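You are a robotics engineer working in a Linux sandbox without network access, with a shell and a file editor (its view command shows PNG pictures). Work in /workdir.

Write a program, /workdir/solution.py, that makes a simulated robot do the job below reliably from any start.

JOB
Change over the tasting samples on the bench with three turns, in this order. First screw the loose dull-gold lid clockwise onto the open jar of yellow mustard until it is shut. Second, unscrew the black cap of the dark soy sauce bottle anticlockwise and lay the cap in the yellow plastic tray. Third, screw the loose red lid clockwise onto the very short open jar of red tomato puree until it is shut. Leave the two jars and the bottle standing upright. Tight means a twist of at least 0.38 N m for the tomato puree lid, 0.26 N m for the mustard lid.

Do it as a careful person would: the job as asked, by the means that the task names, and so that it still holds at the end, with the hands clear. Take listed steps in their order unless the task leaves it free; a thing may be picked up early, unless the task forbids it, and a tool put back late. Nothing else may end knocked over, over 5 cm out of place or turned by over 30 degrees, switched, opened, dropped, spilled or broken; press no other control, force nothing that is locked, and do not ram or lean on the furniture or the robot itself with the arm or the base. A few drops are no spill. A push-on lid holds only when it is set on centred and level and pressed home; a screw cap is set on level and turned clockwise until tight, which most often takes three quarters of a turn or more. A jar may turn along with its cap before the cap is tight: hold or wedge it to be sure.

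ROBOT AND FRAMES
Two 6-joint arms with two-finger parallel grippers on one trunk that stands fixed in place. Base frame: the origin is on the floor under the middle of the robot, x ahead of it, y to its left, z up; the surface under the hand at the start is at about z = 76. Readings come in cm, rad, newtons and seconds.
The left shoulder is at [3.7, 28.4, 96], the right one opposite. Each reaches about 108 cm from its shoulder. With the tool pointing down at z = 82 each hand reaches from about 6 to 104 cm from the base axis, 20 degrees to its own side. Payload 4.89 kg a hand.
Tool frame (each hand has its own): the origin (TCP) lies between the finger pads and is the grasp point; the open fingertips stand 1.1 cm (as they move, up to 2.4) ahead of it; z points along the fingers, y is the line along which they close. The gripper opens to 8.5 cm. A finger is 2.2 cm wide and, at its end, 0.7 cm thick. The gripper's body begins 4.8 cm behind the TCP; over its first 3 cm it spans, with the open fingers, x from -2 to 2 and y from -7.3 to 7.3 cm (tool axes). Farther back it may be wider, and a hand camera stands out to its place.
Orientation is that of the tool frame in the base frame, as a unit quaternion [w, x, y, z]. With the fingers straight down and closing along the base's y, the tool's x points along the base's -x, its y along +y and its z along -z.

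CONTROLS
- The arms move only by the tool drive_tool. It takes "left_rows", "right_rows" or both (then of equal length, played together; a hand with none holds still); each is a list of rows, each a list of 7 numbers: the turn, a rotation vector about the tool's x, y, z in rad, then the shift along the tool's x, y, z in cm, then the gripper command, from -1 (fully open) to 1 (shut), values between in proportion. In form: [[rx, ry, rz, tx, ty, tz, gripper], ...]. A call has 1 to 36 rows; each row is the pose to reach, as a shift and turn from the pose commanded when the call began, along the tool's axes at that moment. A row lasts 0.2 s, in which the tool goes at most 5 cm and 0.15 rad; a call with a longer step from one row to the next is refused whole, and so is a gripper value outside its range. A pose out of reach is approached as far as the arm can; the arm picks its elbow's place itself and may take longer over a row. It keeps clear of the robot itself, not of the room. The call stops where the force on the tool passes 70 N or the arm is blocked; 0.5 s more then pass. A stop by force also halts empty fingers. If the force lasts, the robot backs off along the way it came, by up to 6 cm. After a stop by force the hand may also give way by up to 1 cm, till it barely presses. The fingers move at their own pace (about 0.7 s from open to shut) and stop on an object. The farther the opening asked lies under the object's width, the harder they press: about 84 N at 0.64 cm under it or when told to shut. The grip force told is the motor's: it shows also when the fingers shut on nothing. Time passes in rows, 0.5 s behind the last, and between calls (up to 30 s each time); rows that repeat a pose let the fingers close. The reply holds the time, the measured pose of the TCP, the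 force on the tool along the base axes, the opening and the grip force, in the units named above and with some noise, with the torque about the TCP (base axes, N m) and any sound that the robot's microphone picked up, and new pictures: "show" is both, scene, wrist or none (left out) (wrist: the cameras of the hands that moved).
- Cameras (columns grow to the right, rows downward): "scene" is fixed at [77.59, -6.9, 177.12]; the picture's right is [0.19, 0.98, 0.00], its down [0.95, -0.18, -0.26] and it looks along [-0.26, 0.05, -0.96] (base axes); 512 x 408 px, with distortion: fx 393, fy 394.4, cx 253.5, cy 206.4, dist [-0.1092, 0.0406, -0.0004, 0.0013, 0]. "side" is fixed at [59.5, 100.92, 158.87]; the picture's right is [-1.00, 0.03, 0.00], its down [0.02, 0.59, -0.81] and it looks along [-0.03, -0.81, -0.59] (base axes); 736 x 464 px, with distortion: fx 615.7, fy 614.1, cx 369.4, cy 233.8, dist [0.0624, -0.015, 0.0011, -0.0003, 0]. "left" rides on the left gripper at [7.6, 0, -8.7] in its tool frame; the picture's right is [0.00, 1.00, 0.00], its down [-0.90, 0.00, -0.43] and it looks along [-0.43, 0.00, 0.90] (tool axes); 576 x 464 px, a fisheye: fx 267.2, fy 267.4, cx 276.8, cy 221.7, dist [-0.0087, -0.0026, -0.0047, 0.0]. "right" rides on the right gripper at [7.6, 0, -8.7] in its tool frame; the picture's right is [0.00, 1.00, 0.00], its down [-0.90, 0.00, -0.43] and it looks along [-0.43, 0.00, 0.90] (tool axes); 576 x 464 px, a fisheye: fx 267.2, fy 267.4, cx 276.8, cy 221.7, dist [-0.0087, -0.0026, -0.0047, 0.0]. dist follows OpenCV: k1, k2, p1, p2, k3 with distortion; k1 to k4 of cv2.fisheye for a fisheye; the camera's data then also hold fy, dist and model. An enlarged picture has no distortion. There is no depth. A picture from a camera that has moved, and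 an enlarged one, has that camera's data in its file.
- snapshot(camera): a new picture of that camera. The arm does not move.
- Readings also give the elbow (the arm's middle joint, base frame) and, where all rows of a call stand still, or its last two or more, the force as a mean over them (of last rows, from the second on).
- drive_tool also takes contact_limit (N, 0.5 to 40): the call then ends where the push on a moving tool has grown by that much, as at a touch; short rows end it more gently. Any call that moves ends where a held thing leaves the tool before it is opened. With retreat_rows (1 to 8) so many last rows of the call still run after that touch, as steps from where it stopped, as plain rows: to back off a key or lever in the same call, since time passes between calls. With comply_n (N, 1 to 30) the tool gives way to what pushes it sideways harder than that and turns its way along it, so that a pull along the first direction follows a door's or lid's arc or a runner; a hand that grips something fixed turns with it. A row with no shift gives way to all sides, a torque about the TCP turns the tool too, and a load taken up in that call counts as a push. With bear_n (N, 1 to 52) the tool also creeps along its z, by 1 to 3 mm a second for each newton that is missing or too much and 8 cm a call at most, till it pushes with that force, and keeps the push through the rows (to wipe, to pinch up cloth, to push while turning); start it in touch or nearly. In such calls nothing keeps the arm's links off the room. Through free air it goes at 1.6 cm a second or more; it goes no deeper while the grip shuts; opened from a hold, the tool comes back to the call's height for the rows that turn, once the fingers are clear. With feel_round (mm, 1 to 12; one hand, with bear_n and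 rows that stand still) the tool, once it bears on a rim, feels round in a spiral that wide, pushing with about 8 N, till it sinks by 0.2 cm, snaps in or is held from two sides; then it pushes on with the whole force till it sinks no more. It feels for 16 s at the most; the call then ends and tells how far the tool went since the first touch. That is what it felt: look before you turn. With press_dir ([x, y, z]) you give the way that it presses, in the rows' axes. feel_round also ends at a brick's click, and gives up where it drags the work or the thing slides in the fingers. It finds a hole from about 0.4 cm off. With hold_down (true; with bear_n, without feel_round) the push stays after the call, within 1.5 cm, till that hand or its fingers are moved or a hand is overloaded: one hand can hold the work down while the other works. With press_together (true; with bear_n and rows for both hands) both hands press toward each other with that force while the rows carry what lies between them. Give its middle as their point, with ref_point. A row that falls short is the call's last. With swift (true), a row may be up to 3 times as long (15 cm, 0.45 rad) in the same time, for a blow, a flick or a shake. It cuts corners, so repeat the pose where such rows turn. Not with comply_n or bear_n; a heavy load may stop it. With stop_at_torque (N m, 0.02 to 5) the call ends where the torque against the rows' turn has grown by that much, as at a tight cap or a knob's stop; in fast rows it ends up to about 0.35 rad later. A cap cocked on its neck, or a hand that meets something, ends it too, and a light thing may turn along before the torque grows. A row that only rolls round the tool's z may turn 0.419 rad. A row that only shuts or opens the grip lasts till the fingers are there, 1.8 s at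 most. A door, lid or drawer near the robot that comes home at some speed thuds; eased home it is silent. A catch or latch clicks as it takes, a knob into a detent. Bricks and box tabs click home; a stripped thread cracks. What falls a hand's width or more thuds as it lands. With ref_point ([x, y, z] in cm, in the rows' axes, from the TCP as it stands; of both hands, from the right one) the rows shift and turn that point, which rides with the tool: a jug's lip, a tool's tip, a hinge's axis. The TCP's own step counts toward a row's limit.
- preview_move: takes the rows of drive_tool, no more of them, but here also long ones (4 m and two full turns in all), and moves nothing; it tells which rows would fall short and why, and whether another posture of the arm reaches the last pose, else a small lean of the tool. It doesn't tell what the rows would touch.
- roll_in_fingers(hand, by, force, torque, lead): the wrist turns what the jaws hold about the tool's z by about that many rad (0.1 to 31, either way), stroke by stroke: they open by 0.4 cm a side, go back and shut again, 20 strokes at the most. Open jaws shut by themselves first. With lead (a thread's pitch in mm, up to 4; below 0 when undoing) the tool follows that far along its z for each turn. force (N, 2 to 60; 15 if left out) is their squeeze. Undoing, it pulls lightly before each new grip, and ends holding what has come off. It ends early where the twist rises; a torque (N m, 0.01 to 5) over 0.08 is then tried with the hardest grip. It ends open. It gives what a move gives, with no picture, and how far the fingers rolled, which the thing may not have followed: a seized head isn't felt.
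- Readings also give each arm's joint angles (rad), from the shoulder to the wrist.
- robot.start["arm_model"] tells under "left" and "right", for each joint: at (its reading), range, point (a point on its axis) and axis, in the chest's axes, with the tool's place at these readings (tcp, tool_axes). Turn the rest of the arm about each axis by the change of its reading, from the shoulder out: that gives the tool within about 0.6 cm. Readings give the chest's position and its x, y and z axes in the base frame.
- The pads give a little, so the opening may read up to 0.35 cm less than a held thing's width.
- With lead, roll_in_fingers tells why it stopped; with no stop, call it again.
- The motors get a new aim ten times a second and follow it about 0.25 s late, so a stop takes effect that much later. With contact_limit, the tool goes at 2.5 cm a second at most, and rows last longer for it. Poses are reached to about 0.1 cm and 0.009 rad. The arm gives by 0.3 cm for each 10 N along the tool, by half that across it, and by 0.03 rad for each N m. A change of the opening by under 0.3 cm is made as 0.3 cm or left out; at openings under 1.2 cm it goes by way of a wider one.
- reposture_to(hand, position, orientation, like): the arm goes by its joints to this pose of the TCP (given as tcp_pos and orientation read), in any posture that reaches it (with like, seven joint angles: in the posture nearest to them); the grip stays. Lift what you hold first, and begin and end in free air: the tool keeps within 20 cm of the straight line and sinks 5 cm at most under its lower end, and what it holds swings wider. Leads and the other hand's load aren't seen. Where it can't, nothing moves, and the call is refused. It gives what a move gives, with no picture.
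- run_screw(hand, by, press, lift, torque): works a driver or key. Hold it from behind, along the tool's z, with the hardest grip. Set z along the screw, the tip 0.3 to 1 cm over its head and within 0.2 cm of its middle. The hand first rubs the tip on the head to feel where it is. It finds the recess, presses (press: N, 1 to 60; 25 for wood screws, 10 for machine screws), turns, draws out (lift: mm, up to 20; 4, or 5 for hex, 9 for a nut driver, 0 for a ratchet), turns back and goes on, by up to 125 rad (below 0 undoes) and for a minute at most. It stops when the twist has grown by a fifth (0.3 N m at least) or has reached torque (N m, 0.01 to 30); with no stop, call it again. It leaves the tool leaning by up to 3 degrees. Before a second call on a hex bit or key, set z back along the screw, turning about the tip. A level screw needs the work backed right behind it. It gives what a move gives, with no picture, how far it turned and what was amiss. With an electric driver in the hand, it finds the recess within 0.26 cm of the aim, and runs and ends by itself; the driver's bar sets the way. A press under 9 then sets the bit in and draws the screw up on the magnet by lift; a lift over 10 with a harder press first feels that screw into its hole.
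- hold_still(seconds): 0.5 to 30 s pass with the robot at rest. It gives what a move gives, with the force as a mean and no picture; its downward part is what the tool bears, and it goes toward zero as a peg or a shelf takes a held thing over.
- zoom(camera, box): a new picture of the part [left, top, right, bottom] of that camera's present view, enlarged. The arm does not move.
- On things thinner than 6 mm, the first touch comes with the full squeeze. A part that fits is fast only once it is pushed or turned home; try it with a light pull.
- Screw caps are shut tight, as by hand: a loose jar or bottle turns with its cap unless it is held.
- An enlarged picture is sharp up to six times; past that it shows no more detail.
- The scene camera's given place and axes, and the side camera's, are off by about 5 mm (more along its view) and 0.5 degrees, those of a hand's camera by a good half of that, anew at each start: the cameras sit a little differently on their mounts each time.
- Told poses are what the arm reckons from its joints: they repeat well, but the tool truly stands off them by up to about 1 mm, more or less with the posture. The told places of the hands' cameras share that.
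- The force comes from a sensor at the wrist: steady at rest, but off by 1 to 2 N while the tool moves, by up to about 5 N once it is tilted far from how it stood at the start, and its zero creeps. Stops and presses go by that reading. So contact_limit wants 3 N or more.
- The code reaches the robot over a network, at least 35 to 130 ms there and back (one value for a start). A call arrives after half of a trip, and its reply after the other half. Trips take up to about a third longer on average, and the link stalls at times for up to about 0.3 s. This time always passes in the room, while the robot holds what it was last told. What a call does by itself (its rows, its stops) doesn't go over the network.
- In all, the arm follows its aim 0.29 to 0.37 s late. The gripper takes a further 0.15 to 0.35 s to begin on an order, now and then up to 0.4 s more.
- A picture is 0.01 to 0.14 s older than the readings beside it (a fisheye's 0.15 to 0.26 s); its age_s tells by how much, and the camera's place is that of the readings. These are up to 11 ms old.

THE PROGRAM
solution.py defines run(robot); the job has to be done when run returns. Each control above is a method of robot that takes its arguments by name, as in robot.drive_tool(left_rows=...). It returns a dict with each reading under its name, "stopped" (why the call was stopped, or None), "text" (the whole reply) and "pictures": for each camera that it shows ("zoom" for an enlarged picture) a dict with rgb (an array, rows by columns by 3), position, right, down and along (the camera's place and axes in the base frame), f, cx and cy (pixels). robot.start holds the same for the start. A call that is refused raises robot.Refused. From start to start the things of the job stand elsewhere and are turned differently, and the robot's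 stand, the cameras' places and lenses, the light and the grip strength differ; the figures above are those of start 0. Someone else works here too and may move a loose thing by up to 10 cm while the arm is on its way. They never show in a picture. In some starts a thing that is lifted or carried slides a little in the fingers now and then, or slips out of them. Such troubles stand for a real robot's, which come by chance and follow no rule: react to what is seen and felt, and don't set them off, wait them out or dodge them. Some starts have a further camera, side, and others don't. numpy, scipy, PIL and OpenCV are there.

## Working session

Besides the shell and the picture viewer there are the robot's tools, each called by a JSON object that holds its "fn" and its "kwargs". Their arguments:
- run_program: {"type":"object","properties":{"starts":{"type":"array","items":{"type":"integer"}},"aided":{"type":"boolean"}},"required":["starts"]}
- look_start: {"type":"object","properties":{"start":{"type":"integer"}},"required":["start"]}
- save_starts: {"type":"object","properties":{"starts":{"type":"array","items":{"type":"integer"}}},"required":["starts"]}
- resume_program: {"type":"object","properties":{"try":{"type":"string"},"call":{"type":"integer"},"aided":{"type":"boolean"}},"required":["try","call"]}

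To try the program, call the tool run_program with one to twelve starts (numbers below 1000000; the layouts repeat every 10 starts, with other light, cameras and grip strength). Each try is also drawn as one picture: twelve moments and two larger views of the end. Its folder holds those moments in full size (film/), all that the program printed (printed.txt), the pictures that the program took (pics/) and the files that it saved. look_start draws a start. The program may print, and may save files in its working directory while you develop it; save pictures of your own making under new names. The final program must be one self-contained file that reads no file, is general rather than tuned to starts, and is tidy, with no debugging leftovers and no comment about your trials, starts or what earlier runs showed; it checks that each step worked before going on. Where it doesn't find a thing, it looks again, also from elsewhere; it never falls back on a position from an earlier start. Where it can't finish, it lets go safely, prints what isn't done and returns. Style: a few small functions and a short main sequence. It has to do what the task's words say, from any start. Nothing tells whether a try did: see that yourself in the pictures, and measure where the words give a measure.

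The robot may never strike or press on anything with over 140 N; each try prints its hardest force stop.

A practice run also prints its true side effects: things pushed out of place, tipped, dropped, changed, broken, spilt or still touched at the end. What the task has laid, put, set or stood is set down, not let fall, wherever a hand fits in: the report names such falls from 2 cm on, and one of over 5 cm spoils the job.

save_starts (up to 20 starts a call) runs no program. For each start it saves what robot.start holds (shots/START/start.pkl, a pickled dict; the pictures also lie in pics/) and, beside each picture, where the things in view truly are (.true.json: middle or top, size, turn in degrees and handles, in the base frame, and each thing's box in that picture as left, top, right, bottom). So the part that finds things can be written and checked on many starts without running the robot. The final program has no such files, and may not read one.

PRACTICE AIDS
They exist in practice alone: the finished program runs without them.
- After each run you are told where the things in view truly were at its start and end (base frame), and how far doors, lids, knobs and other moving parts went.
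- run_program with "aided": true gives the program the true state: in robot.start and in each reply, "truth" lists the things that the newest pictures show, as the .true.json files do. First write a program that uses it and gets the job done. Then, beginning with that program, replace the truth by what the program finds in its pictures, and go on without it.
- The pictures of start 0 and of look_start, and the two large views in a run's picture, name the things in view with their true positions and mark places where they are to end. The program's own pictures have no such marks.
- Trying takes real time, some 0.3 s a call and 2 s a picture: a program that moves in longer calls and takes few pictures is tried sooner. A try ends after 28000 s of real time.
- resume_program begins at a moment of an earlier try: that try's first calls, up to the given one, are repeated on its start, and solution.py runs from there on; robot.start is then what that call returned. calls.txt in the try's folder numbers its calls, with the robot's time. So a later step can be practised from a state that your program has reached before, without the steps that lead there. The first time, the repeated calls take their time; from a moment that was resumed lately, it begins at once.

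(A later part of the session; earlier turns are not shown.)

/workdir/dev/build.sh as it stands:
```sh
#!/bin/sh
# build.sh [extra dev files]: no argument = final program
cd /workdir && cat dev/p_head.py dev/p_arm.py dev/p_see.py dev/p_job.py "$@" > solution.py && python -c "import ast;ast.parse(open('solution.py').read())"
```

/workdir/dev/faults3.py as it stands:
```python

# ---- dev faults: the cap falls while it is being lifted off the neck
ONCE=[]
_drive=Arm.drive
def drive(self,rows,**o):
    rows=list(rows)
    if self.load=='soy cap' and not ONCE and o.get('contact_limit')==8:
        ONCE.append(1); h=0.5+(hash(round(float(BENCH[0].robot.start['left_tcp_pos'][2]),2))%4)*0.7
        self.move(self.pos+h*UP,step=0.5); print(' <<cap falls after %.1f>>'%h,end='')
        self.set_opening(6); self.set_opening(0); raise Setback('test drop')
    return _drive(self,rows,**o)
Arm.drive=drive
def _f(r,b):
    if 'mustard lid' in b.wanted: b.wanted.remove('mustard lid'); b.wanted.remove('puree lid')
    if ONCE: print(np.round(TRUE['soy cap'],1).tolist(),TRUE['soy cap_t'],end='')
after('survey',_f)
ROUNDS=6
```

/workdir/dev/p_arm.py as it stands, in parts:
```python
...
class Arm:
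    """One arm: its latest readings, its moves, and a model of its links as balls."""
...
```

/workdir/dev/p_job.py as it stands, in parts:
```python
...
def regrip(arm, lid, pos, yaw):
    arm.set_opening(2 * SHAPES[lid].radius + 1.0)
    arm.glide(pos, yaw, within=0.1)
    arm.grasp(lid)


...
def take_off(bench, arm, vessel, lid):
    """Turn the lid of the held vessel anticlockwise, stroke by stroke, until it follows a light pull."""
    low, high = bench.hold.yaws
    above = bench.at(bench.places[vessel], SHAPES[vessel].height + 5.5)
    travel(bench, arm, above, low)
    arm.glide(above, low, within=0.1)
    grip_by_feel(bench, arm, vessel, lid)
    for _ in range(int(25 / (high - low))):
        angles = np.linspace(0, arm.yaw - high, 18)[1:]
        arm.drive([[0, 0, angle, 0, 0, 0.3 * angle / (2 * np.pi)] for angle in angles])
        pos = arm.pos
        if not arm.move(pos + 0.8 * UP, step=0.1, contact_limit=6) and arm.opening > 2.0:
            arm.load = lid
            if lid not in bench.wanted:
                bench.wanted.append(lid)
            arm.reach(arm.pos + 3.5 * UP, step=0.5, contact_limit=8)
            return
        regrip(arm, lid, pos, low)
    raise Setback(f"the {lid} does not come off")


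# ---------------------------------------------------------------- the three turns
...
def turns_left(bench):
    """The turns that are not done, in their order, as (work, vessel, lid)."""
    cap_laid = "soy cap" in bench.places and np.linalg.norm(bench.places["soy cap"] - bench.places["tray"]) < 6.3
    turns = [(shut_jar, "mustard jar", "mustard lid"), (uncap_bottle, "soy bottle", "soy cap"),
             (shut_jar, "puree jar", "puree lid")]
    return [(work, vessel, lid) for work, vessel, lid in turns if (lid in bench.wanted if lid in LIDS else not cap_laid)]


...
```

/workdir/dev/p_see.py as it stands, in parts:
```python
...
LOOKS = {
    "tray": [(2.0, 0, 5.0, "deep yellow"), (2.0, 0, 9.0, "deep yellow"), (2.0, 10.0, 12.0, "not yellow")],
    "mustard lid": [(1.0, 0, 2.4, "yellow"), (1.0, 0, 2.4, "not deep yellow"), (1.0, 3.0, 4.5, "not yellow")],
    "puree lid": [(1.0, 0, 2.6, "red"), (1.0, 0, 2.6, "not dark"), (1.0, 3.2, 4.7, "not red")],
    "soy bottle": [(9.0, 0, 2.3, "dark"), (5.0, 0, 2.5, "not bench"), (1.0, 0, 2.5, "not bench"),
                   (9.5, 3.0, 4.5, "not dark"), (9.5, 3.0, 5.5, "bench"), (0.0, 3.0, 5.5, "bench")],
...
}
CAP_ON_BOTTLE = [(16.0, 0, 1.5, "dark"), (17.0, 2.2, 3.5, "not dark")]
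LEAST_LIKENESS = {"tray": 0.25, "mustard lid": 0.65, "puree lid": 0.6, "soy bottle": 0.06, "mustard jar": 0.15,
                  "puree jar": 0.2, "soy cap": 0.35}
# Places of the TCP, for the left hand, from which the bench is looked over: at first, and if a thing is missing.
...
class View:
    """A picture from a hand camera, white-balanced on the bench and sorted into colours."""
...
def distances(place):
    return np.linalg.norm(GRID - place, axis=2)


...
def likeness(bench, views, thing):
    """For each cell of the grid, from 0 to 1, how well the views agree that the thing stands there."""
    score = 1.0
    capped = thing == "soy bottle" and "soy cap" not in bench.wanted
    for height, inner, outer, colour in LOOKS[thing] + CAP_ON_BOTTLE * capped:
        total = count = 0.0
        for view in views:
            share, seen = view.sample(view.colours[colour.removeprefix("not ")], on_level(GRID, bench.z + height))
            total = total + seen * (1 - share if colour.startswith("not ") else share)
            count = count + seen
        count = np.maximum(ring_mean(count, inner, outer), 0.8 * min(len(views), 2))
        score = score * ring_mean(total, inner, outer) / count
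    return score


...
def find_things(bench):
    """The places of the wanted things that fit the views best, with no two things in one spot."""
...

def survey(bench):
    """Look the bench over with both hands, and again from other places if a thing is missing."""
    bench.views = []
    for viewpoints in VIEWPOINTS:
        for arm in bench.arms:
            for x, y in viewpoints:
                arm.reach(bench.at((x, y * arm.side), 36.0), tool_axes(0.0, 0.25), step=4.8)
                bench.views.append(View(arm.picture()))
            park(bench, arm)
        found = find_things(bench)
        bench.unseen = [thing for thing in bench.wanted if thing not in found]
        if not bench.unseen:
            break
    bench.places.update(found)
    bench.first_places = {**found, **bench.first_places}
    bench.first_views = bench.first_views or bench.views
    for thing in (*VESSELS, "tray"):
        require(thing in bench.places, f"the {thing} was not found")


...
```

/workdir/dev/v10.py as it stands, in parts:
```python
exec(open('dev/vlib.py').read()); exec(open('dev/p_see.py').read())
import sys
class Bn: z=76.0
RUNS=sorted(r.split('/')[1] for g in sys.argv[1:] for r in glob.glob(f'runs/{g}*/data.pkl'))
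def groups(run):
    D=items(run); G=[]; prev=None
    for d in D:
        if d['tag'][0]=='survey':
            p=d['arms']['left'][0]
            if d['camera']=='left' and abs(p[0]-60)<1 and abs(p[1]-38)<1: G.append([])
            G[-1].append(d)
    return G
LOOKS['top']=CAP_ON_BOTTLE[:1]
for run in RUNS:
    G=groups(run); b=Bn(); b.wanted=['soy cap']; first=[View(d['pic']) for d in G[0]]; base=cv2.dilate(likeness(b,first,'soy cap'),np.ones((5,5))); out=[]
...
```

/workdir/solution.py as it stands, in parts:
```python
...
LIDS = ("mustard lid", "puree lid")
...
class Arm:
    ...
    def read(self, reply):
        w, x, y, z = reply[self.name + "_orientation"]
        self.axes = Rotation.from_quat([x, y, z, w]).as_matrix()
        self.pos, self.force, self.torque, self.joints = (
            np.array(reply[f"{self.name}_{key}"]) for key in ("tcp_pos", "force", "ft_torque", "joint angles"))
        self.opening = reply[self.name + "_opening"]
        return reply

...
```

```bash
cd /workdir && cat > dev/trace.py <<'EOF'

_d2=Arm.drive; LAST=[None]
def _drive2(self,rows,**o):
    r=_d2(self,rows,**o); b=BENCH[0]
    if b.hold and ONCE:
        t=[t for t in b.robot.snapshot(camera=b.hold.arm.name).get('truth',[]) if t['name']=='soy sauce bottle']
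        now=t and (t[0]['centre'],t[0].get('tilt'),t[0].get('yaw'))
        if now and now!=LAST[0]:
            f=sys._getframe(1); names=[]
            while f and f.f_code.co_name!='run': names.append(f.f_code.co_name); f=f.f_back
            print('\n  ',names[-4:],self.name,now,'holder',r[b.hold.arm.name+'_tcp_pos'],r[b.hold.arm.name+'_force'],r[b.hold.arm.name+'_opening'],end=''); LAST[0]=now
    return r
Arm.drive=_drive2
EOF
dev/build.sh dev/hook.py dev/faults3.py dev/trace.py
```

```text
(no output)
```

{"fn": "run_program", "kwargs": {"starts": [74], "aided": true}}

```text
start 74: the program ran to its end; ended at 322 s after 229 calls; force stops 0; side effects: none; picture: runs/026_start74/film.png
truly, at the start (base frame, cm): mustard jar middle [61.3, 32.0, 80.1], turned -25.0 degrees; soy sauce bottle middle [69.2, 0.4, 84.4], turned 38.0 degrees; tester tray top [82.7, 13.7, 76.4], turned 157.0 degrees; tomato puree jar middle [55.0, -19.5, 78.7], turned 85.0 degrees; soy sauce cap middle [69.2, 0.4, 91.8], turned 38.0 degrees; tomato puree lid middle [60.0, -34.0, 76.6], turned -90.0 degrees; mustard lid middle [60.0, 20.0, 76.6], turned -90.0 degrees; tasting dish middle [82.0, -25.0, 77.5], turned -90.0 degrees; tasting dish middle [82.0, -35.0, 77.5], turned -90.0 degrees; stock card middle [82.0, -6.0, 76.0], turned -87.0 degrees
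truly, at the end (base frame, cm): mustard jar middle [61.3, 32.0, 80.1], turned -25.0 degrees; soy sauce bottle middle [68.6, 0.1, 84.4], turned 52.0 degrees; tester tray top [82.7, 13.7, 76.4], turned 157.0 degrees; tomato puree jar middle [55.0, -19.5, 78.7], turned 85.0 degrees; tomato puree lid middle [60.0, -34.0, 76.6], turned -90.0 degrees
truly, parts that move: clear key slides from 0 (shut) to 3 (open) mm: -0 at the start, -0 to -0 on the way, -0 at the end; print key slides from 0 (shut) to 3 (open) mm: -0 at the start, -0 to -0 on the way, -0 at the end; power switch slides from 0 (shut) to 10 (open) mm: 10 at the start, 10 to 10 on the way, 10 at the end; label printer hood turns from 0 (shut) to 100 (open) degrees: -0 at the start, -0 to -0 on the way, -0 at the end

survey [1.0, 0.5, 0.5, 0.0, 0.4, 0.8]; pin soy bottle [-0.12, -0.01]; top 0.13;
   ['reach', 'take_off', 'hold_and_take_off', 'uncap_bottle'] left ([69.2, 0.5, 84.6], 0, 39.0) holder [68.42, -0.06, 84.65] [0.4, 0.3, -1.9] 5.36 <<cap falls after 2.6>>Setback: test drop

   ['set_opening', 'let_go', 'clear_hands'] right ([69.2, 0.5, 84.4], 0, 39.0) holder [68.42, -0.03, 84.76] [0.2, 0.0, 0.9] 8.49
survey [0.6, 0.0, 0.5, 0.4, 'soy cap UNSEEN'];[69.2, 0.5, 92.2] (0, 28.0) pin soy bottle [-0.05, 0.02];
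   ['travel', 'take_off', 'hold_and_take_off', 'uncap_bottle'] left ([69.1, 0.5, 84.4], 0, 39.0) holder [68.41, -0.04, 84.41] [-0.6, -0.3, 2.0] 5.36
   ['travel', 'take_off', 'hold_and_take_off', 'uncap_bottle'] left ([69.2, 0.5, 84.4], 0, 39.0) holder [68.42, -0.04, 84.41] [-0.7, 0.2, 2.7] 5.36
   ['g', 'take_off', 'hold_and_take_off', 'uncap_bottle'] left ([69.2, 0.6, 84.4], 0, 39.0) holder [68.41, 0.02, 84.42] [-0.1, 2.1, 2.0] 5.36 top 0.41;
   ['take_off', 'hold_and_take_off', 'uncap_bottle'] left ([68.8, 0.1, 84.4], 1, 55.0) holder [68.47, -0.17, 84.44] [4.5, -4.7, 1.5] 5.2
   ['move', 'take_off', 'hold_and_take_off', 'uncap_bottle'] left ([68.9, 0.1, 84.4], 1, 51.0) holder [68.49, -0.15, 84.44] [1.6, -2.8, 2.7] 5.2
   ['reach', 'take_off', 'hold_and_take_off', 'uncap_bottle'] left ([68.8, 0.2, 84.4], 1, 52.0) holder [68.44, -0.04, 84.43] [0.9, -0.4, 2.7] 5.2
   ['set_opening', 'let_go', 'clear_hands'] right ([68.6, 0.1, 84.4], 0, 52.0) holder [68.42, -0.04, 84.43] [0.5, 0.3, 1.4] 8.51
survey [1.0, 0.5, 0.6, 0.4, 0.7];[83.0, 13.0, 77.7] (0, 52.0)
```

```bash
cd /workdir
python - <<'EOF'
def edit(path, pairs):
    s=open(path).read()
    for a,b in pairs:
        assert s.count(a)==1,(path,a,s.count(a))
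        s=s.replace(a,b)
    open(path,'w').write(s)
edit('dev/p_see.py',[
('''}
CAP_ON_BOTTLE = [(16.0, 0, 1.5, "dark"), (17.0, 2.2, 3.5, "not dark")]
''','''    "cap on bottle": [(16.0, 0, 1.5, "dark"), (17.0, 2.2, 3.5, "not dark")],
}
'''),
("LOOKS[thing] + CAP_ON_BOTTLE * capped","LOOKS[thing] + LOOKS[\"cap on bottle\"] * capped"),
('''def survey(bench):
''','''def cap_fell_back(bench):
    """Whether the soy cap, having slipped out of the fingers, sits on its bottle again."""
    if "soy cap" not in bench.wanted or "soy cap" in bench.places or "soy bottle" not in bench.places:
        return False
    return likeness(bench, bench.views, "cap on bottle")[distances(bench.places["soy bottle"]) < 1.0].max() > 0.55


def survey(bench):
'''),
('''        found = find_things(bench)
''','''        if cap_fell_back(bench):
            bench.wanted.remove("soy cap")
        found = find_things(bench)
'''),
('"soy cap": 0.35}','"soy cap": 0.5}'),
])
edit('dev/p_job.py',[
('''        angles = np.linspace(0, arm.yaw - high, 18)[1:]
        arm.drive([[0, 0, angle, 0, 0, 0.3 * angle / (2 * np.pi)] for angle in angles])
        pos = arm.pos
''','''        pos = arm.pos
'''),
('''        regrip(arm, lid, pos, low)
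    raise''','''        regrip(arm, lid, pos, low)
        angles = np.linspace(0, arm.yaw - high, 18)[1:]
        arm.drive([[0, 0, angle, 0, 0, 0.3 * angle / (2 * np.pi)] for angle in angles])
    raise'''),
('''    return [(work, vessel, lid) for work, vessel, lid in turns if (lid in bench.wanted if lid in LIDS else not cap_laid)]
''','''    return [turn for turn in turns if (turn[2] in bench.wanted if turn[2] in LIDS else not cap_laid)]
'''),
])
s=open('dev/v10.py').read().replace("LOOKS['top']=CAP_ON_BOTTLE[:1]","LOOKS['top']=LOOKS['cap on bottle']").replace("<0.8]","<1.0]")
s=s[:s.index('for run in RUNS')]+'''on=[];off=[]
for run in RUNS:
    b=Bn(); b.wanted=['soy cap']
    for g in groups(run):
        T=g[-1]['true']; V=[View(d['pic']) for d in g[:6]]
        top=likeness(b,V,'top')[distances(T['soy bottle'][:2])<1].max()
        if 'soy cap' in T: (on if 91<T['soy cap'][2]<92.5 and ('soy cap' not in g[0]['tag'][1] or run[:3]=='025') else off).append(round(float(top),2))
print(sorted(on)[:6],len(on),sorted(off)[-6:],len(off))
'''
open('dev/v11.py','w').write(s)
EOF
python dev/v11.py 018 019 020 021 025
cat >> dev/trace.py <<'EOF'
_d3=Arm.drive
def _drive3(self,rows,**o):
    rows=list(rows)
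    if len(rows)==17 and abs(rows[-1][2])>0.5 and not o:
        T=[]; last=np.zeros(6)
        for k in (0,1,2,3,4,6,8,10,12,14,16):
            r=_d2(self,[np.array(rows[k])-last][:1] if k<5 else [(np.array(rows[k])-last)/2,np.array(rows[k])-last]); last=np.array(rows[k]); T.append((round(float(self.torque[2]),2),round(float(self.force[2]))))
        print('\n   stroke',T,end=''); return r
    return _d3(self,rows,**o)
Arm.drive=_drive3
EOF
dev/build.sh dev/hook.py dev/faults3.py dev/trace.py
```

```text
[0.72, 0.73, 0.73, 0.73, 0.73, 0.73] 54 [0.38, 0.38, 0.39, 0.4, 0.4, 0.4] 33
```

{"fn": "run_program", "kwargs": {"starts": [74,77], "aided": true}}

```text
start 74: the program ran to its end; ended at 332 s after 256 calls; force stops 0; side effects: none; picture: runs/027_start74/film.png
truly, at the start (base frame, cm): mustard jar middle [61.3, 32.0, 80.1], turned -25.0 degrees; soy sauce bottle middle [69.2, 0.4, 84.4], turned 38.0 degrees; tester tray top [82.7, 13.7, 76.4], turned 157.0 degrees; tomato puree jar middle [55.0, -19.5, 78.7], turned 85.0 degrees; soy sauce cap middle [69.2, 0.4, 91.8], turned 38.0 degrees; tomato puree lid middle [60.0, -34.0, 76.6], turned -90.0 degrees; mustard lid middle [60.0, 20.0, 76.6], turned -90.0 degrees; tasting dish middle [82.0, -25.0, 77.5], turned -90.0 degrees; tasting dish middle [82.0, -35.0, 77.5], turned -90.0 degrees; stock card middle [82.0, -6.0, 76.0], turned -87.0 degrees
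truly, at the end (base frame, cm): mustard jar middle [61.3, 32.0, 80.1], turned -25.0 degrees; soy sauce bottle middle [69.2, 0.5, 84.4], turned 39.0 degrees; tester tray top [82.7, 13.7, 76.4], turned 157.0 degrees; tomato puree jar middle [55.0, -19.5, 78.7], turned 85.0 degrees; tomato puree lid middle [60.0, -34.0, 76.6], turned -90.0 degrees
truly, parts that move: clear key slides from 0 (shut) to 3 (open) mm: -0 at the start, -0 to -0 on the way, -0 at the end; print key slides from 0 (shut) to 3 (open) mm: -0 at the start, -0 to -0 on the way, -0 at the end; power switch slides from 0 (shut) to 10 (open) mm: 10 at the start, 10 to 10 on the way, 10 at the end; label printer hood turns from 0 (shut) to 100 (open) degrees: -0 at the start, -0 to -0 on the way, -0 at the end

survey [0.6, 0.5, 0.5, 0.0, 0.4, 0.8]; pin soy bottle [-0.08, -0.02]; top 0.12;
   stroke [(-0.79, 2), (-0.78, 3), (-0.58, 3), (-0.38, 3), (-0.17, 3), (-0.05, 3), (-0.03, 3), (-0.02, 3), (-0.04, 2), (-0.04, 3), (-0.03, 2)]
   stroke [(-0.04, 1), (-0.03, 1), (-0.02, 1), (-0.04, 0), (-0.03, 1), (-0.05, 1), (-0.04, 1), (-0.04, 2), (-0.03, 1), (-0.03, 1), (-0.03, 1)]
   stroke [(-0.03, 0), (-0.03, 0), (-0.04, 0), (-0.03, 0), (-0.04, 0), (-0.05, 0), (-0.05, 0), (-0.01, 0), (-0.03, 0), (-0.04, 0), (-0.04, 0)]
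   stroke [(-0.03, 0), (0.0, 0), (0.0, 0), (-0.01, 1), (0.0, 0), (0.02, 0), (0.01, 0), (-0.01, -1), (-0.02, 0), (0.0, 0), (0.0, 0)]
   ['reach', 'take_off', 'hold_and_take_off', 'uncap_bottle'] left ([69.2, 0.5, 84.7], 0, 38.0) holder [68.44, -0.09, 84.78] [0.4, 0.2, -2.0] 5.36 <<cap falls after 2.6>>Setback: test drop

   ['_drive3', 'set_opening', 'let_go', 'clear_hands'] right ([69.2, 0.5, 84.4], 0, 39.0) holder [68.46, -0.08, 84.87] [0.1, 0.0, 1.3] 8.49
survey [1.0, 0.5, 0.5, 0.4];[69.2, 0.5, 92.2] (0, 27.0) pin soy bottle [-0.01, -0.08]; top 0.43;
survey [1.0, 0.5, 0.5, 0.4, 0.8];[83.1, 13.6, 77.7] (0, 45.0)

start 77: the program ran to its end; ended at 331 s after 259 calls; force stops 0; side effects: none; picture: runs/027_start77/film.png
truly, at the start (base frame, cm): mustard jar middle [88.1, 12.0, 80.1], turned 12.0 degrees; soy sauce bottle middle [57.9, 4.4, 84.4], turned -69.0 degrees; tester tray top [89.3, 28.8, 76.4], turned 54.0 degrees; tomato puree jar middle [59.1, -17.5, 78.7], turned -130.0 degrees; soy sauce cap middle [57.9, 4.4, 91.8], turned -69.0 degrees; mustard lid middle [65.0, 20.0, 76.6], turned -90.0 degrees; tomato puree lid middle [65.0, -34.0, 76.6], turned -90.0 degrees
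truly, at the end (base frame, cm): mustard jar middle [88.1, 12.0, 80.1], turned 12.0 degrees; soy sauce bottle middle [57.9, 4.5, 84.4], turned -65.0 degrees; tester tray top [89.3, 28.8, 76.4], turned 54.0 degrees; tomato puree jar middle [59.1, -17.5, 78.7], turned -130.0 degrees
truly, parts that move: left stock cupboard door turns from 0 (shut) to 108 (open) degrees: 0 at the start, 0 to 0 on the way, 0 at the end; power switch slides from 0 (shut) to 10 (open) mm: 10 at the start, 10 to 10 on the way, 10 at the end; print key slides from 0 (shut) to 3 (open) mm: -0 at the start, -0 to -0 on the way, -0 at the end; top drawer slides from 0 (shut) to 645 (open) mm: 0 at the start, 0 to 0 on the way, 0 at the end; clear key slides from 0 (shut) to 3 (open) mm: -0 at the start, -0 to -0 on the way, -0 at the end

survey [1.0, 0.7, 0.5, 0.5, 1.0, 0.8]; pin soy bottle [-0.19, -0.21]; top 0.12;
   stroke [(-0.75, 0), (-0.8, 0), (-0.61, -1), (-0.41, 0), (-0.18, 0), (-0.04, -1), (-0.05, 0), (-0.05, 0), (-0.05, 0), (-0.05, 0), (-0.03, 0)]
   stroke [(-0.01, 1), (-0.03, 1), (-0.01, 2), (-0.04, 2), (-0.04, 1), (-0.04, 2), (-0.03, 1), (-0.04, 0), (-0.03, 1), (-0.03, 1), (-0.04, 1)]
   stroke [(-0.04, 0), (-0.04, 0), (-0.03, 0), (-0.04, 1), (-0.04, 1), (-0.04, 1), (-0.04, 1), (-0.05, 1), (-0.04, 0), (-0.06, 1), (-0.01, 1)]
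   ['reach', 'take_off', 'hold_and_take_off', 'uncap_bottle'] left ([57.9, 4.4, 84.6], 1, -66.0) holder [56.85, 3.58, 82.5] [-0.4, -0.9, -4.8] 5.25 <<cap falls after 1.2>>
   ['reach', 'take_off', 'hold_and_take_off', 'uncap_bottle'] left ([58.0, 4.4, 84.5], 1, -66.0) holder [56.92, 3.59, 82.39] [2.0, -1.0, -9.4] 5.25Setback: test drop

   ['_drive3', 'set_opening', 'release', 'clear_hands'] left ([57.9, 4.4, 84.5], 0, -66.0) holder [56.88, 3.59, 82.41] [-0.6, -0.7, -10.4] 5.25
   ['move', 'reach', 'park', 'clear_hands'] left ([57.9, 4.4, 84.6], 1, -66.0) holder [56.87, 3.58, 82.52] [-0.4, -0.4, -4.6] 5.25
   ['_drive3', 'set_opening', 'let_go', 'clear_hands'] right ([57.9, 4.5, 84.4], 0, -66.0) holder [56.86, 3.6, 82.6] [0.2, -0.4, -0.9] 8.51
survey [1.2, 0.5, 0.6, 0.4];[57.9, 4.5, 92.1] (0, -156.0) pin soy bottle [-0.13, -0.05];
   ['grasp', 'take_hold', 'hold_and_take_off', 'uncap_bottle'] right ([57.9, 4.6, 84.4], 0, -65.0) holder [57.06, 3.89, 82.34] [-1.3, -0.9, -0.9] 5.18
   ['g', 'take_off', 'hold_and_take_off', 'uncap_bottle'] left ([57.9, 4.5, 84.4], 0, -65.0) holder [57.01, 3.79, 82.34] [-0.2, -3.4, -0.1] 5.18 top 0.43;
   stroke [(-0.03, 0), (-0.84, 0), (-1.54, 0), (-1.91, 0), (-1.8, 0), (-1.45, 1), (-1.89, 0), (-1.55, 1), (-1.65, 1), (-1.72, 0), (-1.41, 0)]
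   ['move', 'take_off', 'hold_and_take_off', 'uncap_bottle'] left ([57.9, 4.6, 84.4], 1, -65.0) holder [57.03, 3.84, 82.36] [-2.0, 2.3, -1.0] 5.18
   ['reach', 'take_off', 'hold_and_take_off', 'uncap_bottle'] left ([57.9, 4.5, 84.4], 0, -65.0) holder [57.03, 3.81, 82.35] [-0.2, -1.0, -0.8] 5.18
survey [1.0, 0.5, 0.6, 0.8, 39.0];[57.9, 4.5, 92.1] (0, -156.0)
```

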